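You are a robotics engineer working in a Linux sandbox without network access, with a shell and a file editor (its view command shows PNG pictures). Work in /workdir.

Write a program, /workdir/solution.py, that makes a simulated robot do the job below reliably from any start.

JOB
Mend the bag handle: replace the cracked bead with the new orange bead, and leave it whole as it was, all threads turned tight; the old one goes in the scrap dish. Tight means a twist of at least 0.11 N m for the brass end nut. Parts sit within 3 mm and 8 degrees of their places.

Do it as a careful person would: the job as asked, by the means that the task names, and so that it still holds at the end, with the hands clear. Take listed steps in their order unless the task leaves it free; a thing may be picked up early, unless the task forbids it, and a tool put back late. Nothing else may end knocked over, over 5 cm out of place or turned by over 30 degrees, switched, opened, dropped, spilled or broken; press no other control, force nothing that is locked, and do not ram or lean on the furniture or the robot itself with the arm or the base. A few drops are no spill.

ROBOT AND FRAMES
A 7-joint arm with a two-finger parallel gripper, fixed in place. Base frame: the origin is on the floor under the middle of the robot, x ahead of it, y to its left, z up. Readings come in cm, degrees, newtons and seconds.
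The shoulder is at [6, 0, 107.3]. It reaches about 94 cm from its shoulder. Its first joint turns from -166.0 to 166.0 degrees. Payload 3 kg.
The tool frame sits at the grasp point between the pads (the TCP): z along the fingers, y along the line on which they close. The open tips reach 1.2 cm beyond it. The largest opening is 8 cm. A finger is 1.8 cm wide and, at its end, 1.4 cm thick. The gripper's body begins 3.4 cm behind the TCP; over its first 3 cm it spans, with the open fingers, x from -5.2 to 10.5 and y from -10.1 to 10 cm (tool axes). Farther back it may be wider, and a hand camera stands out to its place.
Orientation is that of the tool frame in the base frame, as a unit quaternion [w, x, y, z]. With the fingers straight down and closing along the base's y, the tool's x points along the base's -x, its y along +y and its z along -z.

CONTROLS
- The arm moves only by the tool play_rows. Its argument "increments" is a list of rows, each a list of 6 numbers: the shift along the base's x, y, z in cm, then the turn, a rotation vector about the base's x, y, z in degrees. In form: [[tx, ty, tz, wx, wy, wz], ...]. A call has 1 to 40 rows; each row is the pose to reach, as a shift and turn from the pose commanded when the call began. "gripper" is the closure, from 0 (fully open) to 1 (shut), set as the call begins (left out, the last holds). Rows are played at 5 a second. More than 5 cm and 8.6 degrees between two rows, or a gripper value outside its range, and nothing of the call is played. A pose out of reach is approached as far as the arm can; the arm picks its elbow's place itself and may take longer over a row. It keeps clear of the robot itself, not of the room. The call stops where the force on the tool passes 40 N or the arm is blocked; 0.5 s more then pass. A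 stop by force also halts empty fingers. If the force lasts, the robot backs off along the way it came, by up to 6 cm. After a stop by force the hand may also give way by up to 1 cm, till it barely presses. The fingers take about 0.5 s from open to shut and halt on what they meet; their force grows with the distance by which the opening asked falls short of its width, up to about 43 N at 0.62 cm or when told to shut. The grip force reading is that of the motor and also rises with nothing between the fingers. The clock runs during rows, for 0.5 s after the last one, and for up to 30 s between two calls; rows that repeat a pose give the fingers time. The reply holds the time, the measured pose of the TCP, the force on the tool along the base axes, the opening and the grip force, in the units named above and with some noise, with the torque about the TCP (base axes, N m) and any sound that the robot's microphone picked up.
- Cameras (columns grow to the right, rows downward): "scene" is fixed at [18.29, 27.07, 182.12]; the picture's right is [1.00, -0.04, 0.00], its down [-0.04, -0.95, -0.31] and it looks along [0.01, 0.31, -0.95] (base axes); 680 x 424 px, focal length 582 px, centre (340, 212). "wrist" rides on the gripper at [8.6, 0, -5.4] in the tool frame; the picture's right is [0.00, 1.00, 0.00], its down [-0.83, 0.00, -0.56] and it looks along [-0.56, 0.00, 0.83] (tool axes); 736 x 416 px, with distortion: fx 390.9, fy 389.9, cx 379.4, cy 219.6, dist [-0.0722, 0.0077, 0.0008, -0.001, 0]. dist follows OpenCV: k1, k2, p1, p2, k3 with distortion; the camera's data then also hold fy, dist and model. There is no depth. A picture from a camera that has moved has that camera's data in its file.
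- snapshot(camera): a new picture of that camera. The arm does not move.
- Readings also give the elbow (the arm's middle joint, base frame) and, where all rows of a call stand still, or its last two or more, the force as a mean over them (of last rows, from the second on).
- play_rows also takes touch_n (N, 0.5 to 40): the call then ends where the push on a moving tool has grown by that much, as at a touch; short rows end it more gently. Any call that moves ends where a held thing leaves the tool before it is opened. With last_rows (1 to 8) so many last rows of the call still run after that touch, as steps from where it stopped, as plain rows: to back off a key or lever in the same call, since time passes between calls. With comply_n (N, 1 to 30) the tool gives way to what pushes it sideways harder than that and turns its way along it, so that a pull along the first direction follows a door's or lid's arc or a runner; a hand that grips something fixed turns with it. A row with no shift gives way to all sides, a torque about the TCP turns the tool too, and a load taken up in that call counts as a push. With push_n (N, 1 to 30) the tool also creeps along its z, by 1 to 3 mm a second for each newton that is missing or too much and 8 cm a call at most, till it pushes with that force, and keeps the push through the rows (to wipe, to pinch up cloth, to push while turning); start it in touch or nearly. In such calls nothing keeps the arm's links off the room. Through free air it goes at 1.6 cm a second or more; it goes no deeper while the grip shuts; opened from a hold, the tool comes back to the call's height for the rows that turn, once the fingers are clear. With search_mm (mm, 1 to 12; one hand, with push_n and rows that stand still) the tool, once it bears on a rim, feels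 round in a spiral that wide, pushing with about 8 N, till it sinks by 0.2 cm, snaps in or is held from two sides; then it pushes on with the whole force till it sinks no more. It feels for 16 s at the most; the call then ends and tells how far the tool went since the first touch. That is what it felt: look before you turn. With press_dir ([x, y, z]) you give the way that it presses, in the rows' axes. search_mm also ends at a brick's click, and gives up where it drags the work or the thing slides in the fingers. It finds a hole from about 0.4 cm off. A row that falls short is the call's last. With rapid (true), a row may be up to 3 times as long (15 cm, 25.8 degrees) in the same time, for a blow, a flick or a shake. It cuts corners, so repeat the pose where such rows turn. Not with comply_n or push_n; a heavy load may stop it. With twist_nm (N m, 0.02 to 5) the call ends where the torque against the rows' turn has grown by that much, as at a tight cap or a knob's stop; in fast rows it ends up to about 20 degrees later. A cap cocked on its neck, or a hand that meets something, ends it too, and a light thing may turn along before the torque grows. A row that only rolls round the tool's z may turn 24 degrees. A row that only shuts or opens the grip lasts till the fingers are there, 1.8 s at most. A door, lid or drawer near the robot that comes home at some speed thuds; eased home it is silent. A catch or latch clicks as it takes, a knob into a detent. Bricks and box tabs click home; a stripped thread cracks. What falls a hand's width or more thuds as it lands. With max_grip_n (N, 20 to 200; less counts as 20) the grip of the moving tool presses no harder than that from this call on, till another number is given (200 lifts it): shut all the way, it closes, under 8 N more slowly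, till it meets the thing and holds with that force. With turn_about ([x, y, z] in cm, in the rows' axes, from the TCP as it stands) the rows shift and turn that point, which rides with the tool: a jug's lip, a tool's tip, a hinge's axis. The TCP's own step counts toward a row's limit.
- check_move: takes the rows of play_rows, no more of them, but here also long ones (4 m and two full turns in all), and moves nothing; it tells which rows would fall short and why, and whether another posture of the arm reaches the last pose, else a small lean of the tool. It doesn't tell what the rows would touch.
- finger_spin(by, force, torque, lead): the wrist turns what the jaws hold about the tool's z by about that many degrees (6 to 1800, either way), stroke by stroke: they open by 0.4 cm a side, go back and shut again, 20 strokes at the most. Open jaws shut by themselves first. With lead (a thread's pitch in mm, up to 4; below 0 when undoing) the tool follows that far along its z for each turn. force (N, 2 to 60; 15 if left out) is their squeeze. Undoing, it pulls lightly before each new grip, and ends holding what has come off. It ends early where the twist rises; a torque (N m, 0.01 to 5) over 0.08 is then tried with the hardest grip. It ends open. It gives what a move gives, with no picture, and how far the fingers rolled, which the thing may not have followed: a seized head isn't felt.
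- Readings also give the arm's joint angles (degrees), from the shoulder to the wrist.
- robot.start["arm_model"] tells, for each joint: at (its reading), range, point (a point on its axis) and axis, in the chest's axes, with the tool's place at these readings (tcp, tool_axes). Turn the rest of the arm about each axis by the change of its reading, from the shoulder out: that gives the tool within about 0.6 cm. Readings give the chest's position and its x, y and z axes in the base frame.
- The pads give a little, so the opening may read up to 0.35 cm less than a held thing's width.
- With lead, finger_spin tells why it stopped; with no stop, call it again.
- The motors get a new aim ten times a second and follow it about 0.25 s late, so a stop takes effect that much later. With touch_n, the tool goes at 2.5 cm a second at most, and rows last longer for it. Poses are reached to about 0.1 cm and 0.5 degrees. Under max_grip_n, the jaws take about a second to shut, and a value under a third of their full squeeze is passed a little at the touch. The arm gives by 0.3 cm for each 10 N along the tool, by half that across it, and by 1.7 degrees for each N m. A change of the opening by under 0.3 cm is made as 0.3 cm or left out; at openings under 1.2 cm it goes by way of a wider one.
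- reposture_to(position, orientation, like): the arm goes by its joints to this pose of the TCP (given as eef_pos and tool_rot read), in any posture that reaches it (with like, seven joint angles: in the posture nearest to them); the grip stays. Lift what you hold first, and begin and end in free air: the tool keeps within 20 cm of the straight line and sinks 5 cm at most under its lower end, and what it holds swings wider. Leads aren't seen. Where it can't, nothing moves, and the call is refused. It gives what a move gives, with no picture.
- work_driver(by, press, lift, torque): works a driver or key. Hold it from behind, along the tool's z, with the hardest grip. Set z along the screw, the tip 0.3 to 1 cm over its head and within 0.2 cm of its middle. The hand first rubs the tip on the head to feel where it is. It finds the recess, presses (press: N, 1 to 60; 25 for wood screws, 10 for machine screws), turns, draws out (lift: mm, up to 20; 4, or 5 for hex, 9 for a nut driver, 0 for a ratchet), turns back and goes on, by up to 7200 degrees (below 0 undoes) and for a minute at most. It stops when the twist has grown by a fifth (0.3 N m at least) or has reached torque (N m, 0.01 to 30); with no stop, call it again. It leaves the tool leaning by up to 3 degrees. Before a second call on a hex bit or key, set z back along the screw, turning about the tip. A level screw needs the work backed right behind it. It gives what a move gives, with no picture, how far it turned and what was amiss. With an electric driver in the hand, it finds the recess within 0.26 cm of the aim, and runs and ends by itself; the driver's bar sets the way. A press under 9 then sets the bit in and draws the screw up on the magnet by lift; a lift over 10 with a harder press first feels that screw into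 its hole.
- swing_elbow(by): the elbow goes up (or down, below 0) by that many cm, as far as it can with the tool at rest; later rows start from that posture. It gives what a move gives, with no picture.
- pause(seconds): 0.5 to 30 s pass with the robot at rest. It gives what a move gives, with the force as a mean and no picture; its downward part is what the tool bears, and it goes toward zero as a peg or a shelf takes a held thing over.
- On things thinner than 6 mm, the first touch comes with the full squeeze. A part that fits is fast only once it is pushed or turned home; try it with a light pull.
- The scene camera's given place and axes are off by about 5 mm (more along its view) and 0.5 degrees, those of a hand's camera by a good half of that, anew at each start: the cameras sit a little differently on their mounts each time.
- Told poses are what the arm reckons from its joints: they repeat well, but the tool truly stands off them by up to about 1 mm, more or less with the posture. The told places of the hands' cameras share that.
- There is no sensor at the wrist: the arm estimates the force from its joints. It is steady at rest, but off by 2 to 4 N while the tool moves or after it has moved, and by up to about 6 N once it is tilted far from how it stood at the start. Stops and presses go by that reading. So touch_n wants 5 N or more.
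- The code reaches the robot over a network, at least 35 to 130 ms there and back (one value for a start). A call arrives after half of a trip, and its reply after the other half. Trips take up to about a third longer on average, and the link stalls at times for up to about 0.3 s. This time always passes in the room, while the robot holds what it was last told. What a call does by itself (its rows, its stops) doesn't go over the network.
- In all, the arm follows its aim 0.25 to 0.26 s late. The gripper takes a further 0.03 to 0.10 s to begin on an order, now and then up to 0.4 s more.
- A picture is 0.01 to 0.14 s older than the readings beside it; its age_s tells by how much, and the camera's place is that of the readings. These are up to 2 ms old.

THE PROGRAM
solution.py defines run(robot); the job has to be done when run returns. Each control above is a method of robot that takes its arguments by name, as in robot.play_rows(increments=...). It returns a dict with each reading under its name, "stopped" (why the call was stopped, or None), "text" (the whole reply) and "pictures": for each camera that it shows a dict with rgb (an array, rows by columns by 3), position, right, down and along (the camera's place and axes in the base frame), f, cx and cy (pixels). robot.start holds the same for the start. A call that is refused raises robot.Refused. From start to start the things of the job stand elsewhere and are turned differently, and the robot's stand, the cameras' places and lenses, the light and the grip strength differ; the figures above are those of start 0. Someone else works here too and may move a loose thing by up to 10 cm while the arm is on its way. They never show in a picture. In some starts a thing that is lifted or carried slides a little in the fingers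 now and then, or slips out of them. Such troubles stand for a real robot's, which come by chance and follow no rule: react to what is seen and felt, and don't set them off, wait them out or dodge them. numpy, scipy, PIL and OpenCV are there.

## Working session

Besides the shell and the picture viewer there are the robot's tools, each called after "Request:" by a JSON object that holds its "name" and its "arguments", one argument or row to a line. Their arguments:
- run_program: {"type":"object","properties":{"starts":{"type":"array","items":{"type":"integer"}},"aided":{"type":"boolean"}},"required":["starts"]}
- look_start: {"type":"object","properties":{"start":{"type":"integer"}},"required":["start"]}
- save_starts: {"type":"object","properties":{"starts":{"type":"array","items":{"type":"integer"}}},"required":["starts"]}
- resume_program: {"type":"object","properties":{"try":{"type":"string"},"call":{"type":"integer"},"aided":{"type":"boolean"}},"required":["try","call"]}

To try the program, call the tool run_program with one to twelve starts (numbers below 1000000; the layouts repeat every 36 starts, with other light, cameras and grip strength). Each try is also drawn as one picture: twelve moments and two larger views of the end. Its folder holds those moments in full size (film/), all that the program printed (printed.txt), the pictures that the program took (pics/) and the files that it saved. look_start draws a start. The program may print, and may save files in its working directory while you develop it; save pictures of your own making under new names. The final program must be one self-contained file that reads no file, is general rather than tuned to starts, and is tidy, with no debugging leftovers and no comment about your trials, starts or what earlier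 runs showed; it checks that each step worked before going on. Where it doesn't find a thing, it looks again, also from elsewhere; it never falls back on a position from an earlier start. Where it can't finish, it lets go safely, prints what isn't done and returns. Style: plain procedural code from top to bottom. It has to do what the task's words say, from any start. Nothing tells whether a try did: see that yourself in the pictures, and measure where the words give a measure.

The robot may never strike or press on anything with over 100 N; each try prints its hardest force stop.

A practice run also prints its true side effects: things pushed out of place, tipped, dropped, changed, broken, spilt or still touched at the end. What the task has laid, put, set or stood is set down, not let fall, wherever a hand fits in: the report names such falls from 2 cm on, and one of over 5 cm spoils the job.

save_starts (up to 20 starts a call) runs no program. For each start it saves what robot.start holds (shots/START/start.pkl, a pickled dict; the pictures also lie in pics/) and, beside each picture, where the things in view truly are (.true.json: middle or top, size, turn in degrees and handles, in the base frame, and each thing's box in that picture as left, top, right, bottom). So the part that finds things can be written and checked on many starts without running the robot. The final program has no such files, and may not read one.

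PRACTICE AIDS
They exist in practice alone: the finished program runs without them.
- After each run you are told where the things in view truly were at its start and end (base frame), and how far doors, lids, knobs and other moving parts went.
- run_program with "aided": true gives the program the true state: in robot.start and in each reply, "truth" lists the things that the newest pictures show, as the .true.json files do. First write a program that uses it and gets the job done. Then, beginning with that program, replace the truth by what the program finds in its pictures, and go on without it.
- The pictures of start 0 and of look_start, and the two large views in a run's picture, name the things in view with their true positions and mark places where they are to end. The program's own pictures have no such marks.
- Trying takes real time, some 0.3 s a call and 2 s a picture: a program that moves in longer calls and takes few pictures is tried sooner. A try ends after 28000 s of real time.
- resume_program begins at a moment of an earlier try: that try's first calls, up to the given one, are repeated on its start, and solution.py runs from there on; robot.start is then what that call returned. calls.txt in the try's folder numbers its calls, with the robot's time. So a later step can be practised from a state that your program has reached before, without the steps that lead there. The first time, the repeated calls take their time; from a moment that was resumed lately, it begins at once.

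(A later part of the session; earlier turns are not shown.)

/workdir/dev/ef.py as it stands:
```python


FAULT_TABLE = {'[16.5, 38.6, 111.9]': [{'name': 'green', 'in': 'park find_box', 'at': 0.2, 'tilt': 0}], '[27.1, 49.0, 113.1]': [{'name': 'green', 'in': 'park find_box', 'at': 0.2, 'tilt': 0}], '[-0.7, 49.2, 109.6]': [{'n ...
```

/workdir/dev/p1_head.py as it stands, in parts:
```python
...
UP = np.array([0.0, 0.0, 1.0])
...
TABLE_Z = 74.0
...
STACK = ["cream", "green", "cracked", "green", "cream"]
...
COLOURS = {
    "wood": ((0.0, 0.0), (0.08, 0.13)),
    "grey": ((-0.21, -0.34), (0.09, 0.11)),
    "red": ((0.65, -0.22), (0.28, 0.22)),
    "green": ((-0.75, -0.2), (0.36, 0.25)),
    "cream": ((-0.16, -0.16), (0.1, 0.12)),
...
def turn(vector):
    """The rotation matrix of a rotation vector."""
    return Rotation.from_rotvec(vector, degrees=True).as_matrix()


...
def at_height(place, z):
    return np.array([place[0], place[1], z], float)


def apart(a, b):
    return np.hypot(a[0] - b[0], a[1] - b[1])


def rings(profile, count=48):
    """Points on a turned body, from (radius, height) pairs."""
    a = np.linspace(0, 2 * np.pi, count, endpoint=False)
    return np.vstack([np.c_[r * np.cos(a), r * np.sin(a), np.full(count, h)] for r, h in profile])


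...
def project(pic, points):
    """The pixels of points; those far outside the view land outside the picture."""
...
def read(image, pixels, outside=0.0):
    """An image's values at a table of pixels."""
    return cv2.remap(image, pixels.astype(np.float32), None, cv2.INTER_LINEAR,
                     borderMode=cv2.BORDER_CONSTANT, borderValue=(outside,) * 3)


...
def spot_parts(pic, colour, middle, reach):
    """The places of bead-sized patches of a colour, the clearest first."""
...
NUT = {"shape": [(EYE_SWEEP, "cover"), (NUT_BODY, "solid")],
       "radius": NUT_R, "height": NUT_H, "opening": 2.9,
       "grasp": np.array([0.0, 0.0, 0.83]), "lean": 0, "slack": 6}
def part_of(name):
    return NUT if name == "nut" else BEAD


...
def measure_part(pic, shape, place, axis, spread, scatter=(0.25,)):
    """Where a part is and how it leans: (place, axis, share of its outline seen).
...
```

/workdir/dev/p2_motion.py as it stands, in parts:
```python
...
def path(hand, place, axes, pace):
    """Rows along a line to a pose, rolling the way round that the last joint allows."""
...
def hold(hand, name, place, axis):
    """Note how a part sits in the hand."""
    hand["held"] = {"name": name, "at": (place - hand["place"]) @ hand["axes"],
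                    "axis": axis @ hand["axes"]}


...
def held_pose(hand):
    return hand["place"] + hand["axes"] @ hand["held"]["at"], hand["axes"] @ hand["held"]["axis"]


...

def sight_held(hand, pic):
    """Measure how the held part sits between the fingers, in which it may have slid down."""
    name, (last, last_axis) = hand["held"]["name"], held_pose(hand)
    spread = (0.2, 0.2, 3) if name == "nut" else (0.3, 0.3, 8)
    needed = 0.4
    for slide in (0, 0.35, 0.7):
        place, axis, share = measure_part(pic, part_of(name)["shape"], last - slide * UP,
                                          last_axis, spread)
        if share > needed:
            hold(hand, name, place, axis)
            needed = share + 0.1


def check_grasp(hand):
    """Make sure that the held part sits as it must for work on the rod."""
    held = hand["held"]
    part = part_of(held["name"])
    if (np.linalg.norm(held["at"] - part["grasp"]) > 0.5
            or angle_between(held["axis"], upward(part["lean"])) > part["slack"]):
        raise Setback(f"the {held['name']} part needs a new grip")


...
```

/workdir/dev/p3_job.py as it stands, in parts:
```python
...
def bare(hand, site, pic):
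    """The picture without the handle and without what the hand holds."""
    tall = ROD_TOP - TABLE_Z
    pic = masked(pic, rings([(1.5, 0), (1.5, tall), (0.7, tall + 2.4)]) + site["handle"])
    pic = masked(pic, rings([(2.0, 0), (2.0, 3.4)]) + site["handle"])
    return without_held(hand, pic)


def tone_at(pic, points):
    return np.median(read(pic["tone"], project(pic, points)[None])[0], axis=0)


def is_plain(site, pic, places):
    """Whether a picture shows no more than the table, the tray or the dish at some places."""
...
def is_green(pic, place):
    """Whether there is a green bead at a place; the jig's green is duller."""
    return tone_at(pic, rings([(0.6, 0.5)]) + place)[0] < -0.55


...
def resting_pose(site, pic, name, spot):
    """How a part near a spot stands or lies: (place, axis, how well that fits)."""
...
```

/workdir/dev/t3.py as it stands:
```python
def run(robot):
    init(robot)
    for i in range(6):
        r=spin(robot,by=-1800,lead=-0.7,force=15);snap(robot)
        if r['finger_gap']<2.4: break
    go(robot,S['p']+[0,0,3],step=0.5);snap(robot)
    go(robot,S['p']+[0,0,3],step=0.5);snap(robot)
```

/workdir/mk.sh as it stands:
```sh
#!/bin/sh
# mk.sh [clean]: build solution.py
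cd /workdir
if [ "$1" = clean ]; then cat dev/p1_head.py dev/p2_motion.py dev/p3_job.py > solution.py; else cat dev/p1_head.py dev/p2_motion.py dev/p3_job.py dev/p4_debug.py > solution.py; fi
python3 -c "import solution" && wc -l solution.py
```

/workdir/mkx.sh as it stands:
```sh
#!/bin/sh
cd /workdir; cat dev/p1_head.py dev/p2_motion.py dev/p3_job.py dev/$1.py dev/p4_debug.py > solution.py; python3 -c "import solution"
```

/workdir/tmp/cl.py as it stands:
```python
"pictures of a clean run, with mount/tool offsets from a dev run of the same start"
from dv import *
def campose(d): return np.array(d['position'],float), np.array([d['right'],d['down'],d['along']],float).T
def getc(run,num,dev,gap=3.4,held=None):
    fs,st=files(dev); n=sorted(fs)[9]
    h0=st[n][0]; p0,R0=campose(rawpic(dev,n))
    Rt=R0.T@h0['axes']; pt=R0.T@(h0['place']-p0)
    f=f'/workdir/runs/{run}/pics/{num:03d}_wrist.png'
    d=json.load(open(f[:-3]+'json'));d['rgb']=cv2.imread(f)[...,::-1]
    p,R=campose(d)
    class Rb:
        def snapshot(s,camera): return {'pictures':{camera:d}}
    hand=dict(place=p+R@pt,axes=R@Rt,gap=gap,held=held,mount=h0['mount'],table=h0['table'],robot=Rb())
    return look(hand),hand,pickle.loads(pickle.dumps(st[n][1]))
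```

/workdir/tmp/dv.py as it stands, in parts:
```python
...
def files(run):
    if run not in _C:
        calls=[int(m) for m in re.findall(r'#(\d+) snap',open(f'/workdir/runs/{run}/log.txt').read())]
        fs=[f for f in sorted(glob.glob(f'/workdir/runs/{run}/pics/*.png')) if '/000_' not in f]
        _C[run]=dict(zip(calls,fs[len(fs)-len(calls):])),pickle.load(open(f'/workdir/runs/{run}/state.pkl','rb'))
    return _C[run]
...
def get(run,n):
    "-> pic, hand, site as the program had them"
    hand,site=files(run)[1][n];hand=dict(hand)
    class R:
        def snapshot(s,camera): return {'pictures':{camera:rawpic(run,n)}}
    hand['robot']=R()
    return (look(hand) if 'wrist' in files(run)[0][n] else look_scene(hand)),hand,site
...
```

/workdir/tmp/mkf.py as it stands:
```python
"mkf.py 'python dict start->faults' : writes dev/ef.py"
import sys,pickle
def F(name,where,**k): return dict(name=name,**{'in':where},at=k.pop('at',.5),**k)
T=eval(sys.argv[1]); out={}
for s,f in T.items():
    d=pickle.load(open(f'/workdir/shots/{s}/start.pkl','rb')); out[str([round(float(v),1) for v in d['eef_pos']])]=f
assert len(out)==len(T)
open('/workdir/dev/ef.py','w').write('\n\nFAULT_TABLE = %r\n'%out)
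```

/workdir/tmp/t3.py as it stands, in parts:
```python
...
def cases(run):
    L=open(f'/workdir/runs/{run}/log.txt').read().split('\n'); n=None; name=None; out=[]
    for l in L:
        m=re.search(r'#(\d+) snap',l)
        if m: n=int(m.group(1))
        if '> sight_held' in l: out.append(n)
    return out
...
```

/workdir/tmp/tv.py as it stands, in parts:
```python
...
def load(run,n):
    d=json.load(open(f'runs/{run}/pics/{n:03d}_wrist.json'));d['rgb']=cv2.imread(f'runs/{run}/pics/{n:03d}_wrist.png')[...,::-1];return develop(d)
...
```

```bash
cd /workdir/tmp && cat > t4.py <<'EOF'
"cream: candidates old vs new likeness"
from dv import *
import os, multiprocessing as mp
import dv
cv2.setNumThreads(1)
def old_like(pic, colour):
    middle, spread = COLOURS[colour]
    off = (pic["tone"][..., :2] - np.float32(middle)) / np.float32(spread)
    return (1 - pic["hidden"]) / (1 + (off ** 2).sum(axis=2) ** 2)
new_like=dv.likeness
def work(run):
    L=open(f'/workdir/runs/{run}/log.txt').read().split('\n'); out=[]
    st=files(run)[1]
    for i,l in enumerate(L):
        s=re.search(r'#(\d+) snap wrist',l)
        if not s: continue
        n=int(s.group(1))
        if not st.get(-n) or n not in st or 'handle' not in st[n][1]: continue
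        if 'spot_box' not in L[i+1] and 'spot_parts' not in L[i+1]: continue
        pic,hand,site=get(run,n); pic=bare(hand,site,pic)
        ray=pic['axes'][2]; mid=pic['place']+ray*(TABLE_Z-pic['place'][2])/ray[2]
        parts=[(t['name'][:5],np.array(t['centre'])) for t in st[-n] if 'centre' in t and ('bead' in t['name'] or 'nut' in t['name']) and 'tray' not in t['name'] and t['centre'][2]<77.5]
        around = rings([(2.4, 0), (3.2, 0)])[None]
        for tag,f in (('old',old_like),('new',new_like)):
            dv.likeness=f
            spots=spot_parts(pic,'cream',mid,30)
            for o,c in parts:
                u=project(pic,c)
                if o=='cream' and 30<u[0]<700 and 30<u[1]<300 and pic['hidden'][int(u[1]),int(u[0])]<.5 and apart(c,mid)<29:
                    out.append((run,n,tag,'true',min([apart(s,c) for s in spots]+[9]),None,None))
            if tag=='new' and n%2==0:
                spots=[s for s in spots if is_plain(site,pic,at_height(s,TABLE_Z)+around).mean()>0.8]
                for s in spots[:4]:
                    near=[o for o,c in parts if apart(s,c)<1.5]
                    if near==['cream'] and n%6: continue
                    place,axis,share=resting_pose(site,pic,'cream',s)
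                    out.append((run,n,tag,'cand '+(near[0] if near else 'false'),share,(tone_at(pic,rings([(0.6,0.5)])+place),tone_at(pic,rings([(0.85,0.5)])+place)),(place,apart(place,site['handle']))))
    return out
if __name__=='__main__':
    runs=[os.path.basename(d) for p in sys.argv[1:] for d in sorted(glob.glob(f'/workdir/runs/{p}*'))]
    with mp.Pool(2) as P: R=sum(P.map(work,runs,1),[])
    pickle.dump(R,open('/workdir/tmp/cr.pkl','wb'))
EOF
time OMP_NUM_THREADS=1 OPENBLAS_NUM_THREADS=1 timeout 560 python3 t4.py 046 038 037 036 && python3 - <<'EOF'
import pickle,numpy as np
np.set_printoptions(precision=2,suppress=True,linewidth=200)
R=pickle.load(open('/workdir/tmp/cr.pkl','rb'))
for tag in ('old','new'):
    d=np.array([r[4] for r in R if r[2]==tag and r[3]=='true']); print(tag,len(d),np.percentile(d,[50,90,97]),(d>0.7).sum(),(d>1.6).sum())
t=np.array([r[5][1] for r in R if r[3]=='cand cream']); print('true tones',len(t),t.min(0),t.max(0))
for r in R:
    if r[3].startswith('cand') and r[3]!='cand cream' and r[4]>0.5: print(r[0],r[1],r[3],round(r[4],2),r[5][1],r[6][0],round(r[6][1],1))
EOF
```

```text
old 146 [0.17 0.43 1.14] 9 0
new 146 [0.16 0.28 0.36] 0 0
true tones 32 [-0.24 -0.34 -0.07] [-0.15 -0.17  0.46]
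046_start134 196 cand false 0.61 [-0.4  -0.23 -0.43] [32.18 65.07 75.28] 3.3
046_start134 310 cand false 0.64 [-0.44 -0.22 -0.57] [31.8  65.06 75.28] 3.6
038_start45 172 cand crack 0.91 [ 0.16  0.18 -0.29] [12.68 71.96 75.61] 33.6
038_start50 142 cand false 0.51 [-0.16 -0.24 -0.01] [-1.31 44.24 75.28] 42.4
038_start50 164 cand crack 0.9 [ 0.06 -0.03  0.06] [ 2.48 72.38 75.6 ] 33.9
038_start50 186 cand crack 0.86 [ 0.01 -0.04  0.12] [ 2.46 72.38 75.6 ] 34.0
038_start50 186 cand false 0.55 [-0.03 -0.08  0.02] [ 3.23 50.61 75.78] 35.4
038_start67 48 cand brass 0.54 [ 0.    0.04 -0.04] [39.72 56.71 75.28] 11.4
038_start67 52 cand brass 0.56 [-0.01  0.04  0.02] [39.75 56.72 75.28] 11.4
038_start67 64 cand brass 0.54 [-0.    0.03 -0.05] [39.71 56.7  75.28] 11.4
038_start67 66 cand brass 0.52 [ 0.02  0.25 -0.2 ] [39.03 57.24 75.28] 11.9
038_start67 68 cand brass 0.53 [ 0.01  0.   -0.26] [40.16 56.95 75.28] 10.9
038_start67 98 cand brass 0.55 [ 0.01  0.03 -0.03] [39.69 56.66 75.28] 11.5
038_start67 100 cand brass 0.52 [ 0.01  0.23 -0.11] [38.87 57.33 75.28] 12.1
038_start67 114 cand brass 0.55 [-0.01  0.03  0.07] [39.71 56.71 75.28] 11.4
038_start67 116 cand brass 0.54 [ 0.01  0.18 -0.22] [39.24 57.1  75.28] 11.8
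038_start67 118 cand brass 0.57 [ 0.01  0.01 -0.19] [40.17 56.95 75.28] 10.9
038_start67 148 cand brass 0.59 [ 0.    0.02 -0.1 ] [39.66 56.67 75.28] 11.5
038_start67 150 cand brass 0.56 [ 0.01  0.24 -0.13] [39.04 57.26 75.28] 11.9
038_start67 152 cand brass 0.61 [0.   0.03 0.02] [39.69 56.71 75.28] 11.4
038_start67 154 cand brass 0.54 [ 0.01  0.02 -0.12] [40.15 56.93 75.28] 10.9
038_start67 156 cand brass 0.6 [ 0.    0.02 -0.  ] [39.69 56.73 75.28] 11.4
038_start93 142 cand false 0.5 [-0.15 -0.24  0.01] [-0.62 44.35 75.28] 41.6
037_start53 184 cand false 0.54 [-0.1  -0.22  0.  ] [ 7.26 50.57 75.78] 36.1
037_start62 46 cand false 0.65 [-0.41 -0.24 -0.92] [32.18 64.92 75.28] 3.4
037_start62 48 cand false 0.62 [-0.41 -0.24 -0.97] [32.14 64.78 75.28] 3.5
037_start62 120 cand false 0.54 [-0.18 -0.31 -0.46] [15.55 62.84 75.78] 20.2
036_start62 44 cand false 0.53 [-0.4  -0.25 -0.9 ] [32.35 65.01 75.28] 3.3
036_start62 100 cand false 0.64 [-0.38 -0.25 -0.74] [32.3  64.94 75.28] 3.3
real	4m22.254s
user	8m32.126s
sys	0m0.958s
```

```bash
cd /workdir && python3 - <<'EOF'
import pickle,numpy as np
np.set_printoptions(precision=2,suppress=True,linewidth=200)
R=pickle.load(open('/workdir/tmp/cr.pkl','rb'))
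t=np.array([r[5][0] for r in R if r[3]=='cand cream']); print('true tones',len(t),t.min(0),t.max(0))
print(np.array([r[5][0][0] for r in R if r[3]=='cand false' and r[4]>0.4 and r[6][1]<5]))
print(np.array([r[5][1][0] for r in R if r[3]=='cand false' and r[4]>0.4 and r[6][1]<5]))
EOF
grep -n "is_green" dev/p3_job.py
```

```text
true tones 32 [-0.26 -0.36 -0.07] [-0.15 -0.17  0.48]
[-0.36 -0.41 -0.38 -0.38 -0.39 -0.36]
[-0.4  -0.44 -0.41 -0.41 -0.4  -0.38]
73:def is_green(pic, place):
115:        if (share > 0.3 and is_green(pic, place)) if name == "green" else share > 0.5:
396:    return place if is_green(pic, place) == (STACK[level] == "green") else None
```

```bash
cd /workdir && python3 - <<'EOF'
s=open('dev/p3_job.py').read()
s=s.replace('''def is_green(pic, place):
    """Whether there is a green bead at a place; the jig's green is duller."""
    return tone_at(pic, rings([(0.6, 0.5)]) + place)[0] < -0.55
''','''def greenness(pic, place):
    """How green a thing at this place is: over 0.55 for a green bead, about 0.4 for the jig."""
    return -tone_at(pic, rings([(0.6, 0.5)]) + place)[0]
''')
s=s.replace('''        if (share > 0.3 and is_green(pic, place)) if name == "green" else share > 0.5:
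''','''        green = greenness(pic, place)
        if (share > 0.3 and green > 0.55) if name == "green" else (share > 0.5 and green < 0.32):
''')
s=s.replace('''place if is_green(pic, place) == (STACK''','''place if (greenness(pic, place) > 0.55) == (STACK''')
open('dev/p3_job.py','w').write(s)
EOF
./mk.sh; cd tmp; cat > t5.py <<'EOF'
from cl import *
from t3 import cases
from multiprocessing import Pool
def work(run):
    res=[]
    for n in cases(run):
        pic,hand,site=get(run,n)
        if not hand['held']: continue
        h0=dict(hand['held']); sight_held(hand,pic); ref=dict(hand['held'])
        for dz,tilt in ((.3,0),(.6,0),(.6,12),(.9,0)):
            if ref['name']=='nut' and tilt: continue
            hand['held']=dict(ref,at=ref['at']+dz*UP@hand['axes'],axis=turn([0,tilt,0])@ref['axis'])
            sight_held(hand,pic)
            res.append((ref['name']=='nut',dz,tilt,np.linalg.norm(hand['held']['at']-ref['at'])))
    return res
if __name__=='__main__':
    cv2.setNumThreads(1)
    runs=[f.split('/')[3] for f in sorted(glob.glob('/workdir/runs/04[6]*/log.txt')+glob.glob('/workdir/runs/027*/log.txt'))]
    with Pool(2) as P: out=sum(P.map(work,runs),[])
    for k in sorted({r[:3] for r in out}):
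        d=np.array([r[3] for r in out if r[:3]==k]); print(k,len(d),np.percentile(d,[50,90,100]))
EOF
time OMP_NUM_THREADS=1 OPENBLAS_NUM_THREADS=1 python3 t5.py
```

```text
1473 solution.py
(False, 0.3, 0) 72 [0.007 0.012 0.039]
(False, 0.6, 0) 72 [0.012 0.02  0.053]
(False, 0.6, 12) 72 [0.009 0.02  0.034]
(False, 0.9, 0) 72 [0.016 0.031 0.089]
(True, 0.3, 0) 26 [0.136 0.188 0.209]
(True, 0.6, 0) 26 [0.115 0.252 0.629]
(True, 0.9, 0) 26 [0.125 1.034 1.047]
real	1m12.379s
user	2m21.875s
sys	0m0.262s
```

```bash
cd /workdir/tmp; cat > t6.py <<'EOF'
from cl import *
from t3 import cases
from multiprocessing import Pool
def work(run):
    res=[]
    for n in cases(run):
        pic,hand,site=get(run,n)
        if not hand['held'] or hand['held']['name']!='nut': continue
        sight_held(hand,pic); p,a=held_pose(hand)
        R=[]
        for dz in np.arange(-.75,1,.125):
            pl,ax,sh=measure_part(pic,NUT['shape'],p+dz*UP,a,(0.1,0.4,3))
            R.append('%5.2f/%2.0f'%(pl[2]-p[2],sh*100))
        res.append(f'{run[4:]} {n:3d} '+' '.join(R))
    return res
if __name__=='__main__':
    cv2.setNumThreads(1)
    runs=[f.split('/')[3] for f in sorted(glob.glob('/workdir/runs/04[6]*/log.txt')+glob.glob('/workdir/runs/027*/log.txt'))]
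    with Pool(2) as P: print('\n'.join(sum(P.map(work,runs),[])))
EOF
time OMP_NUM_THREADS=1 OPENBLAS_NUM_THREADS=1 python3 t6.py
```

```text
start14  39 -0.62/38 -0.63/38 -0.18/46 -0.01/90 -0.01/90 -0.00/90 -0.00/90  0.00/90  0.00/90  0.01/90  0.01/90  0.68/23  1.09/84  1.10/84
start14 188 -0.71/33 -0.70/35 -0.15/35 -0.01/92 -0.01/92 -0.00/92  0.00/92  0.01/92  0.02/92  0.02/92  0.03/95  0.44/28  1.09/70  1.09/70
start18  39 -0.89/34 -0.36/36 -0.04/94 -0.03/94 -0.03/94 -0.02/94 -0.02/94 -0.01/94 -0.01/94 -0.00/94  0.00/94  0.01/94  1.07/84  1.07/83
start18 179 -0.72/42 -0.71/42 -0.01/92 -0.00/92  0.00/92  0.01/92  0.01/92  0.01/92  0.01/92  0.02/92  0.15/23  0.38/24  1.10/79  1.11/79
start19  42 -0.55/23 -0.54/26 -0.03/90 -0.02/90 -0.02/90 -0.01/90 -0.00/91  0.00/90  0.01/90  0.02/91  0.02/90  0.68/25  1.08/62  1.08/62
start19 210 -0.50/32 -0.50/33 -0.01/86 -0.01/87 -0.00/87  0.00/88  0.00/88  0.01/88  0.01/88  0.02/88  0.02/88  0.51/24  1.09/53  1.10/53
start22  42 -0.62/24 -0.25/31 -0.21/37 -0.01/92 -0.00/92 -0.00/92  0.00/92  0.01/92  0.01/92  0.01/92  0.02/92  0.91/34  1.08/74  1.09/74
start22 197 -0.48/30 -0.38/31 -0.37/32 -0.01/86 -0.00/86  0.01/86  0.01/86  0.02/86  0.02/86  0.03/86  0.03/86  0.77/27  1.10/59  1.11/59
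start28  41 -0.49/35 -0.49/36 -0.25/38 -0.01/85 -0.00/87  0.00/87  0.00/87  0.01/87  0.01/87  0.01/88  0.01/88  0.99/40  1.07/70  1.08/70
start28 184 -0.52/35 -0.56/35 -0.52/36 -0.02/92 -0.01/92 -0.00/92  0.00/92  0.01/92  0.02/92  0.02/92  0.03/92  0.94/34  1.09/81  1.09/81
start33  39 -0.74/30 -0.54/28 -0.71/27 -0.02/92 -0.02/92 -0.01/92 -0.01/92 -0.00/92  0.01/92  0.01/92  0.02/92  0.72/26  1.10/67  1.11/67
start33 196 -0.78/41 -0.76/39 -0.62/34 -0.02/90 -0.02/90 -0.01/90 -0.00/90  0.00/90  0.01/90  0.01/90  0.56/29  0.70/31  1.09/85  1.09/85
start35  39 -0.42/31 -0.76/30 -0.01/85 -0.01/83 -0.00/83  0.00/85  0.01/85  0.01/88  0.01/85  0.02/85  0.02/85  0.94/28  1.10/81  1.10/81
start35 180 -0.85/29 -0.65/27 -0.27/29  0.00/90  0.00/90  0.01/90  0.01/92  0.02/90  0.02/90  0.02/90  0.02/90  0.93/37  1.09/71  1.09/71
start5  39 -1.05/26 -0.39/28 -0.20/30 -0.00/92  0.00/92  0.01/92  0.01/92  0.02/92  0.03/92  0.03/92  0.04/92  0.75/25  1.11/54  1.11/54
start5 179 -0.82/28 -0.37/28 -0.37/32 -0.00/81  0.00/84  0.01/81  0.01/81  0.00/83  0.01/83  0.02/81  0.03/86  0.60/23  1.10/67  1.10/67
start134  40 -0.44/33 -0.43/35 -0.23/35 -0.22/35 -0.02/90 -0.02/90 -0.01/90 -0.01/90 -0.01/88 -0.00/88  0.00/88  0.36/25  1.08/75  1.08/72
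start134 249 -0.30/53 -0.26/58 -0.00/60  0.03/60  0.04/60  0.05/60  0.04/66  0.04/66  0.08/60  0.08/60  0.10/60  0.11/60  0.12/60  0.20/53
start134 271 -0.11/90 -0.09/90 -0.08/90 -0.07/90 -0.06/90 -0.05/90 -0.05/90 -0.04/90 -0.03/90 -0.02/91 -0.01/90  0.48/85  0.72/90  0.80/85
start134 292 -0.60/30 -0.23/41 -0.22/42  0.00/88  0.01/88  0.01/88  0.01/88  0.01/88  0.02/88  0.02/88  0.02/88  0.98/30  1.08/60  1.08/60
start135  41 -0.44/28 -0.37/26 -0.22/27 -0.02/77 -0.02/77 -0.01/77 -0.01/79 -0.01/79 -0.00/80  0.00/79  0.72/39  0.72/28  1.08/40  1.09/40
start135 188 -0.67/42 -0.67/43 -0.66/43 -0.02/83 -0.02/83 -0.01/86 -0.01/86 -0.01/85 -0.00/85  0.00/85  0.31/26  0.59/18  1.07/65  1.08/65
start137  43 -0.59/33 -0.31/38 -0.24/43 -0.03/80 -0.03/80 -0.02/80 -0.01/80 -0.00/80  0.00/80  0.01/78  0.02/75  0.72/29  1.07/84  1.07/84
start137 193 -0.61/31 -0.59/31 -0.01/86 -0.01/86 -0.00/86  0.00/86  0.00/86  0.01/86  0.01/83  0.01/83  0.24/28  0.60/23  1.10/50  1.10/50
start138  41 -0.63/22 -0.46/22 -0.04/90 -0.04/90 -0.03/90 -0.02/90 -0.02/90 -0.01/90 -0.01/90  0.00/90  0.01/90  0.01/90  1.07/65  1.08/65
start138 204 -0.58/36 -0.57/36 -0.02/95 -0.01/91 -0.00/91  0.00/91  0.01/91  0.01/95  0.02/91  0.03/91  0.03/91  0.59/22  1.10/64  1.10/64
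real	0m16.996s
user	0m31.031s
sys	0m0.171s
```

```bash
cd /workdir && python3 - <<'EOF'
s=open('dev/p2_motion.py').read()
a=s.index('def sight_held(hand, pic):'); b=s.index('def check_grasp(hand):')
s=s[:a]+'''def sight_held(hand, pic):
    """Measure how the held part sits between the fingers, in which it may have slid down."""
    name, (place, axis) = hand["held"]["name"], held_pose(hand)
    shape, spread = part_of(name)["shape"], (0.1, 0.35, 3) if name == "nut" else (0.3, 0.3, 8)
    place, axis, share = max((measure_part(pic, shape, place - slide * UP, axis, spread)
                              for slide in (0, 0.35, 0.7)), key=lambda pose: pose[2])
    if share > 0.4:
        hold(hand, name, place, axis)


'''+s[b:]
open('dev/p2_motion.py','w').write(s)
EOF
./mk.sh; cd tmp; OMP_NUM_THREADS=1 OPENBLAS_NUM_THREADS=1 python3 t5.py; cat > t7.py <<'EOF'
from cl import *
from multiprocessing import Pool
D=pickle.load(open('held.pkl','rb'))
def work(d):
    run,n,name,p,R,t,hp,ha=d
    pic,hand,site=get(run,n); sight_held(hand,pic)
    return run,n,name,R[0][0],held_pose(hand)[0],t,ha,p
if __name__=='__main__':
    cv2.setNumThreads(1)
    with Pool(2) as P: out=P.map(work,D)
    for nut in (True,False):
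        o=[r for r in out if (r[2]=='nut')==nut and r[5] is not None]
        for i,tag in ((7,'prior'),(3,'old'),(4,'new')):
            e=np.array([(r[i]-r[5])@r[6] for r in o]); print(nut,tag,len(e),np.median(e,0),np.percentile(np.abs(e-np.median(e,0)),[68,95],axis=0).ravel())
    for r in out:
        if np.linalg.norm(r[3]-r[4])>0.2: print(*r[:3],r[3]-r[5] if r[5] is not None else None,r[4]-(r[5] if r[5] is not None else r[3]))
EOF
OMP_NUM_THREADS=1 OPENBLAS_NUM_THREADS=1 python3 t7.py
```

```text
1470 solution.py
(False, 0.3, 0) 72 [0.006 0.014 0.034]
(False, 0.6, 0) 72 [0.011 0.022 0.041]
(False, 0.6, 12) 72 [0.008 0.02  0.043]
(False, 0.9, 0) 72 [0.016 0.033 0.056]
(True, 0.3, 0) 26 [0.018 0.054 0.111]
(True, 0.6, 0) 26 [0.019 0.042 0.106]
(True, 0.9, 0) 26 [0.023 0.081 1.075]
True prior 129 [-0.028 -0.006  0.008] [0.099 0.052 0.102 0.204 0.125 0.263]
True old 129 [-0.049 -0.025 -0.012] [0.096 0.103 0.06  0.198 0.186 0.158]
True new 129 [-0.038 -0.035 -0.014] [0.104 0.1   0.077 0.189 0.156 0.196]
False prior 361 [-0.011 -0.003 -0.01 ] [0.089 0.065 0.087 0.172 0.133 0.166]
False old 361 [ 0.091  0.006 -0.062] [0.081 0.085 0.085 0.157 0.15  0.167]
False new 361 [ 0.089  0.007 -0.057] [0.081 0.086 0.085 0.154 0.151 0.171]
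030_start37 50 nut [-0.125 -0.171 -0.256] [ 0.014 -0.119 -0.106]
036_start62 110 nut [0.048 0.035 0.297] [0.01  0.071 0.085]
036_start71 40 nut [ 0.244  0.082 -0.295] [ 0.046 -0.006 -0.28 ]
037_start44 211 nut [ 0.034 -0.111 -0.029] [-0.013 -0.142 -0.247]
037_start62 243 nut [ 0.085 -0.034  0.171] [ 0.075  0.025 -0.49 ]
037_start82 60 nut [0.121 0.127 0.063] [ 0.072  0.112 -0.338]
038_start50 57 nut [0.141 0.512 0.037] [-0.084  0.478  0.029]
039_start103 41 nut [-0.103  0.108  0.019] [0.046 0.033 0.189]
```

```bash
cd /workdir && python3 tmp/mkf.py "{15:[F('nut','pick_up',at=.8)],51:[F('nut','pick_up',at=.6,tilt=15)],87:[F('nut','start_nut',at=.3)]}" && ./mkx.sh ef
```

```text
(no output)
```

Request:
{"name": "run_program", "arguments": {
  "starts": [15,51,87,29,4,19],
  "aided": true
}}

```text
start 15: the program ran to its end; ended at 709 s after 227 calls; force stops 0; side effects: none; picture: runs/047_start15/film.png
truly, at the start (base frame, cm): cream bead middle [45.5, 60.0, 78.3], turned 0.0 degrees; green bead middle [45.5, 60.0, 80.5], turned 0.0 degrees; orange bead middle [13.0, 53.5, 75.6], turned 0.0 degrees; green bead middle [45.5, 60.0, 84.9], turned 0.0 degrees; cream bead middle [45.5, 60.0, 87.1], turned 0.0 degrees; handle rod middle [45.5, 60.0, 81.7], turned 0.0 degrees; brass end nut middle [45.5, 60.0, 89.8], turned 0.0 degrees; cracked bead middle [45.5, 60.0, 82.7], turned 0.0 degrees; scrap dish top [36.2, 48.7, 74.5], turned 63.0 degrees; bead tray middle [17.5, 52.5, 74.5], turned 0.0 degrees
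truly, at the end (base frame, cm): cream bead middle [45.5, 60.0, 78.3], turned 0.0 degrees; green bead middle [45.5, 60.0, 80.5], turned 0.0 degrees; orange bead middle [45.5, 60.0, 82.7], turned -16.0 degrees; green bead middle [45.5, 60.0, 84.9], turned -3.0 degrees; cream bead middle [45.5, 60.0, 87.1], turned -16.0 degrees; handle rod middle [45.5, 60.0, 81.7], turned 0.0 degrees; brass end nut middle [45.5, 60.0, 89.8], turned -177.0 degrees; cracked bead middle [36.1, 48.7, 75.6], turned -26.0 degrees; scrap dish top [36.2, 48.7, 74.5], turned 63.0 degrees; scrap dish middle [36.2, 48.7, 75.3], turned 63.0 degrees; bead tray middle [17.5, 52.5, 74.5], turned 0.0 degrees
FAULT nut pick_up; #188 Setback in screwing the nut tight: the part slipped out of the fingers.
The handle is mended, its nut is tight and the cracked bead is in the scrap dish.

start 51: the program ran to its end; ended at 725 s after 228 calls; force stops 0; side effects: none; picture: runs/047_start51/film.png
truly, at the start (base frame, cm): cream bead middle [45.5, 60.0, 78.3], turned 0.0 degrees; green bead middle [45.5, 60.0, 80.5], turned 0.0 degrees; orange bead middle [13.0, 53.5, 75.6], turned 0.0 degrees; green bead middle [45.5, 60.0, 84.9], turned 0.0 degrees; cream bead middle [45.5, 60.0, 87.1], turned 0.0 degrees; handle rod middle [45.5, 60.0, 81.7], turned 0.0 degrees; brass end nut middle [45.5, 60.0, 89.8], turned 0.0 degrees; cracked bead middle [45.5, 60.0, 82.7], turned 0.0 degrees; scrap dish top [36.2, 48.7, 74.5], turned 63.0 degrees; scrap dish middle [36.2, 48.7, 75.3], turned 63.0 degrees
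truly, at the end (base frame, cm): cream bead middle [45.5, 60.0, 78.3], turned 0.0 degrees; green bead middle [45.5, 60.0, 80.5], turned 0.0 degrees; orange bead middle [45.5, 60.0, 82.7], turned -18.0 degrees; green bead middle [45.5, 60.0, 84.9], turned -16.0 degrees; cream bead middle [45.5, 60.0, 87.1], turned -1.0 degrees; handle rod middle [45.5, 60.0, 81.7], turned 0.0 degrees; brass end nut middle [45.5, 60.0, 89.8], turned -178.0 degrees; cracked bead middle [36.3, 48.7, 75.6], turned -46.0 degrees; scrap dish top [36.2, 48.7, 74.5], turned 63.0 degrees; scrap dish middle [36.2, 48.7, 75.3], turned 63.0 degrees; bead tray middle [17.5, 52.5, 74.5], turned 0.0 degrees
FAULT nut pick_up; #187 Setback in screwing the nut tight: the part slipped out of the fingers.
The handle is mended, its nut is tight and the cracked bead is in the scrap dish.

start 87: the program ran to its end; ended at 720 s after 226 calls; force stops 0; side effects: none; picture: runs/047_start87/film.png
truly, at the start (base frame, cm): cream bead middle [45.5, 60.0, 78.3], turned 0.0 degrees; green bead middle [45.5, 60.0, 80.5], turned 0.0 degrees; orange bead middle [13.0, 53.5, 75.6], turned 0.0 degrees; green bead middle [45.5, 60.0, 84.9], turned 0.0 degrees; cream bead middle [45.5, 60.0, 87.1], turned 0.0 degrees; handle rod middle [45.5, 60.0, 81.7], turned 0.0 degrees; brass end nut middle [45.5, 60.0, 89.8], turned 0.0 degrees; cracked bead middle [45.5, 60.0, 82.7], turned 0.0 degrees; scrap dish top [36.2, 48.7, 74.5], turned 63.0 degrees; bead tray middle [17.5, 52.5, 74.5], turned 0.0 degrees
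truly, at the end (base frame, cm): cream bead middle [45.5, 60.0, 78.3], turned 0.0 degrees; green bead middle [45.5, 60.0, 80.5], turned 0.0 degrees; orange bead middle [45.5, 60.0, 82.7], turned -24.0 degrees; green bead middle [45.5, 60.0, 84.9], turned 1.0 degrees; cream bead middle [45.5, 60.0, 87.1], turned -15.0 degrees; handle rod middle [45.5, 60.0, 81.7], turned 0.0 degrees; brass end nut middle [45.5, 60.0, 89.8], turned -3.0 degrees; cracked bead middle [36.0, 48.7, 75.6], turned -28.0 degrees; scrap dish top [36.2, 48.7, 74.5], turned 63.0 degrees; scrap dish middle [36.2, 48.7, 75.3], turned 63.0 degrees; bead tray middle [17.5, 52.5, 74.5], turned 0.0 degrees
FAULT nut start_nut; #187 Setback in screwing the nut tight: the part slipped out of the fingers.
The handle is mended, its nut is tight and the cracked bead is in the scrap dish.

start 29: the program ran to its end; ended at 738 s after 222 calls; force stops 0; side effects: none; picture: runs/047_start29/film.png
truly, at the start (base frame, cm): cream bead middle [45.5, 70.0, 78.3], turned 0.0 degrees; green bead middle [45.5, 70.0, 80.5], turned 0.0 degrees; orange bead middle [13.0, 63.5, 75.6], turned 0.0 degrees; green bead middle [45.5, 70.0, 84.9], turned 0.0 degrees; cream bead middle [45.5, 70.0, 87.1], turned 0.0 degrees; handle rod middle [45.5, 70.0, 81.7], turned 0.0 degrees; brass end nut middle [45.5, 70.0, 89.8], turned 0.0 degrees; cracked bead middle [45.5, 70.0, 82.7], turned 0.0 degrees; scrap dish top [34.7, 73.3, 74.5], turned 85.0 degrees; bead tray middle [17.5, 62.5, 74.5], turned 0.0 degrees
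truly, at the end (base frame, cm): cream bead middle [45.5, 70.0, 78.3], turned 0.0 degrees; green bead middle [45.5, 70.0, 80.5], turned 0.0 degrees; orange bead middle [45.5, 70.0, 82.7], turned -12.0 degrees; green bead middle [45.5, 70.0, 84.9], turned 13.0 degrees; cream bead middle [45.5, 70.0, 87.1], turned 89.0 degrees; handle rod middle [45.5, 70.0, 81.7], turned 0.0 degrees; brass end nut middle [45.5, 70.0, 89.8], turned 2.0 degrees; cracked bead middle [34.4, 73.3, 75.6], turned 8.0 degrees; scrap dish top [34.7, 73.3, 74.5], turned 85.0 degrees; scrap dish middle [34.7, 73.3, 75.3], turned 85.0 degrees; bead tray middle [17.5, 62.5, 74.5], turned 0.0 degrees; bag handle leaflet middle [15.4, 94.1, 87.3], turned -8.0 degrees; repair slip middle [54.5, 93.0, 74.0], turned 7.0 degrees
The handle is mended, its nut is tight and the cracked bead is in the scrap dish.

start 4: the program ran to its end; ended at 686 s after 201 calls; force stops 0; side effects: none; picture: runs/047_start4/film.png
truly, at the start (base frame, cm): cream bead middle [60.5, 17.3, 78.3], turned -45.0 degrees; green bead middle [60.5, 17.3, 80.5], turned -45.0 degrees; orange bead middle [32.9, 35.7, 75.6], turned -45.0 degrees; green bead middle [60.5, 17.3, 84.9], turned -45.0 degrees; cream bead middle [60.5, 17.3, 87.1], turned -45.0 degrees; handle rod middle [60.5, 17.3, 81.7], turned -45.0 degrees; brass end nut middle [60.5, 17.3, 89.8], turned -45.0 degrees; cracked bead middle [60.5, 17.3, 82.7], turned -45.0 degrees; scrap dish top [42.4, 46.0, 74.5], turned -45.0 degrees; scrap dish middle [42.4, 46.0, 75.3], turned -45.0 degrees; bead tray middle [35.4, 31.8, 74.5], turned -45.0 degrees; bag handle leaflet middle [53.1, 65.6, 87.3], turned -56.0 degrees
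truly, at the end (base frame, cm): cream bead middle [60.5, 17.3, 78.3], turned -45.0 degrees; green bead middle [60.5, 17.3, 80.5], turned -45.0 degrees; orange bead middle [60.5, 17.3, 82.7], turned -81.0 degrees; green bead middle [60.4, 17.3, 84.9], turned -47.0 degrees; cream bead middle [60.5, 17.3, 87.1], turned -47.0 degrees; handle rod middle [60.5, 17.3, 81.7], turned -45.0 degrees; brass end nut middle [60.5, 17.3, 89.8], turned 138.0 degrees; cracked bead middle [42.0, 46.1, 75.6], turned -8.0 degrees; scrap dish top [42.5, 46.0, 74.5], turned -45.0 degrees; scrap dish middle [42.5, 46.0, 75.3], turned -45.0 degrees; bead tray middle [35.4, 31.8, 74.5], turned -45.0 degrees; bag handle leaflet middle [53.1, 65.6, 87.3], turned -56.0 degrees
The handle is mended, its nut is tight and the cracked bead is in the scrap dish.

start 19: the program ran to its end; ended at 711 s after 236 calls; force stops 0; side effects: none; picture: runs/047_start19/film.png
truly, at the start (base frame, cm): cream bead middle [50.5, 65.0, 78.3], turned 0.0 degrees; green bead middle [50.5, 65.0, 80.5], turned 0.0 degrees; orange bead middle [18.0, 58.5, 75.6], turned 0.0 degrees; green bead middle [50.5, 65.0, 84.9], turned 0.0 degrees; cream bead middle [50.5, 65.0, 87.1], turned 0.0 degrees; handle rod middle [50.5, 65.0, 81.7], turned 0.0 degrees; brass end nut middle [50.5, 65.0, 89.8], turned 0.0 degrees; cracked bead middle [50.5, 65.0, 82.7], turned 0.0 degrees; scrap dish top [43.1, 73.3, 74.5], turned 174.0 degrees
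truly, at the end (base frame, cm): cream bead middle [50.5, 65.0, 78.3], turned 1.0 degrees; green bead middle [50.5, 65.0, 80.5], turned 1.0 degrees; orange bead middle [50.5, 65.0, 82.7], turned -7.0 degrees; green bead middle [50.5, 65.0, 84.9], turned -97.0 degrees; cream bead middle [50.5, 65.0, 87.1], turned -14.0 degrees; handle rod middle [50.5, 65.0, 81.7], turned 0.0 degrees; brass end nut middle [50.5, 65.0, 89.8], turned 180.0 degrees; cracked bead middle [42.6, 73.4, 75.6], turned -30.0 degrees; scrap dish top [43.1, 73.3, 74.5], turned 174.0 degrees; scrap dish middle [43.1, 73.3, 75.3], turned 174.0 degrees; bead tray middle [22.5, 57.5, 74.5], turned 0.0 degrees; bag handle leaflet middle [12.9, 92.9, 87.3], turned -1.0 degrees; repair slip middle [59.5, 88.0, 74.0], turned 7.0 degrees; clutch bag middle [56.4, 100.6, 81.6], turned -12.0 degrees
The handle is mended, its nut is tight and the cracked bead is in the scrap dish.
```

```bash
cd /workdir && for r in runs/047_*; do echo $r; sed -n '/> unscrew/,/> remove_bead/p' $r/log.txt | grep -E "finger|pace|held \[|touch_n.: 8|play_r [23]  t" | cut -c1-150 | sed 's/{[^}]*}//' | sed -E 's/F \[[^]]*\]//; s/q \[[^]]*\]//' | tail -n 12 | tr -s ' ' | tr '\n' ';' | cut -c1-900; echo; done
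```

```text
runs/047_start15
 #37 finger t125 [45.5 60.03 90.07] gap 3.18 0N q [ 25 50 44 82 -37 62 -1; #39 play_r 2 t127 [45.47 60.02 89.98] gap 3.18 0N ; #40 finger t197 [45.5 60. 90.34] gap 3.07 0N q [ 26 48 41 83 -34 60 -1; #42 play_r 2 t200 [45.51 60.01 90.02] gap 3.07 0N ; #43 finger t229 [45.45 60. 90.55] gap 1.89 19N q [ 36 43 26 84 -21 57 -; held [0. 0.01 0.81] axis lean 0.6 side -0.1; held [-0.02 -0.03 0.54] axis lean 0.9 side -0.1; #52 play_r 6 t249 [22.43 54.9 75.89] gap 1.89 26N STOP stopped in row 6: the ;

runs/047_start19
 #42 finger t132 [50.6 64.99 90. ] gap 3.18 0N q [ 39 63 34 52 -32 73 -1; #44 play_r 2 t134 [50.52 64.81 89.97] gap 3.18 0N ; #45 finger t205 [50.59 64.87 90.15] gap 3.11 0N q [ 39 62 33 53 -31 72 -1; #47 play_r 2 t207 [50.5 64.92 89.98] gap 3.11 0N ; #48 finger t236 [50.59 64.91 90.54] gap 1.93 18N q [ 40 61 30 54 -28 70 -; held [0. 0. 0.81] axis lean 0.6 side 0.5; #52 play_r 3 t241 [47.3 60.11 92.59] gap 1.89 30N ; held [-0.03 0.06 0.55] axis lean 1.1 side 0.2; #58 play_r 7 t258 [27.63 59.62 75.83] gap 1.89 30N STOP stopped in row 7: the ;

runs/047_start29
 #30 play_r 3 t55 [45.44 69.76 93.63] gap 3.36 0N ; #33 finger t120 [45.53 70.06 89.91] gap 3.11 0N q [ 52 71 26 34 -25 79 -1; #35 play_r 2 t122 [45.49 69.78 89.95] gap 3.11 0N ; #36 finger t192 [45.51 69.98 90.08] gap 3.11 0N q [ 51 68 24 39 -23 76 -1; #38 play_r 2 t194 [45.49 69.9 89.89] gap 3.11 0N ; #39 finger t236 [45.52 69.91 90.5 ] gap 1.9 19N q [ 52 65 21 42 -20 74 -1; held [ 0. -0. 0.82] axis lean 1.1 side -0.0; held [-0.02 0.09 0.55] axis lean 0.9 side 0.1; #49 play_r 7 t258 [22.4 64.8 75.79] gap 1.9 20N STOP stopped in row 7: the force on;

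runs/047_start4
 #31 finger t122 [60.41 17.38 90.02] gap 3.11 0N q [ -19 22 38 122 -21 42 -2; #33 play_r 2 t124 [60.38 17.31 90.02] gap 3.11 0N ; #34 finger t194 [60.4 17.36 90.24] gap 3.11 0N q [ -22 23 41 122 -23 42 -2; #36 play_r 2 t196 [60.41 17.3 89.97] gap 3.11 0N ; #37 finger t226 [60.38 17.36 90.53] gap 1.91 16N q [ -24 23 42 122 -23 42 -; held [0. 0. 0.81] axis lean 0.1 side 0.7; held [-0.01 0.11 0.69] axis lean 0.1 side 0.4; #46 play_r 6 t244 [40.53 29.79 75.89] gap 1.9 26N STOP stopped in row 6: the f;

runs/047_start51
 #34 play_r 3 t58 [45.51 59.89 93.6 ] gap 3.38 0N ; #37 finger t123 [45.54 59.99 90.06] gap 3.22 0N q [ 23 51 46 83 -40 63 -1; #39 play_r 2 t125 [45.61 59.96 89.95] gap 3.22 0N ; #40 finger t195 [45.55 60. 90.15] gap 3.1 0N q [ 25 50 43 83 -37 61 -19; #42 play_r 2 t197 [45.52 60.01 89.95] gap 3.1 0N ; #43 finger t227 [45.48 59.97 90.5 ] gap 1.92 18N q [ 32 45 32 84 -26 58 -; held [0. 0. 0.81] axis lean 0.6 side 0.0; held [0.01 0. 0.8 ] axis lean 0.2 side 0.1; #52 play_r 6 t247 [22.55 54.94 76. ] gap 1.89 29N STOP stopped in row 6: the ;

runs/047_start87
 #37 finger t125 [45.45 60.01 89.94] gap 3.2 0N q [ 23 51 46 83 -40 62 -19; #39 finger t196 [45.45 59.97 90.21] gap 3.09 0N ; #41 play_r 2 t199 [45.56 60.18 89.94] gap 3.09 0N ; #42 finger t228 [45.44 60.05 90.5 ] gap 1.9 20N q [ 33 44 30 85 -24 57 -1; held [ 0. -0. 0.82] axis lean 1.1 side -0.5; held [-0.02 -0.07 0.6 ] axis lean 1.2 side -0.5; #51 play_r 6 t248 [22.53 55.12 75.87] gap 1.89 33N STOP stopped in row 6: the for;
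```

```bash
cd /workdir && ./mk.sh clean && awk 'length>100' solution.py | wc -l && cp solution.py dev/clean_d.py
```

```text
1373 solution.py
0
```

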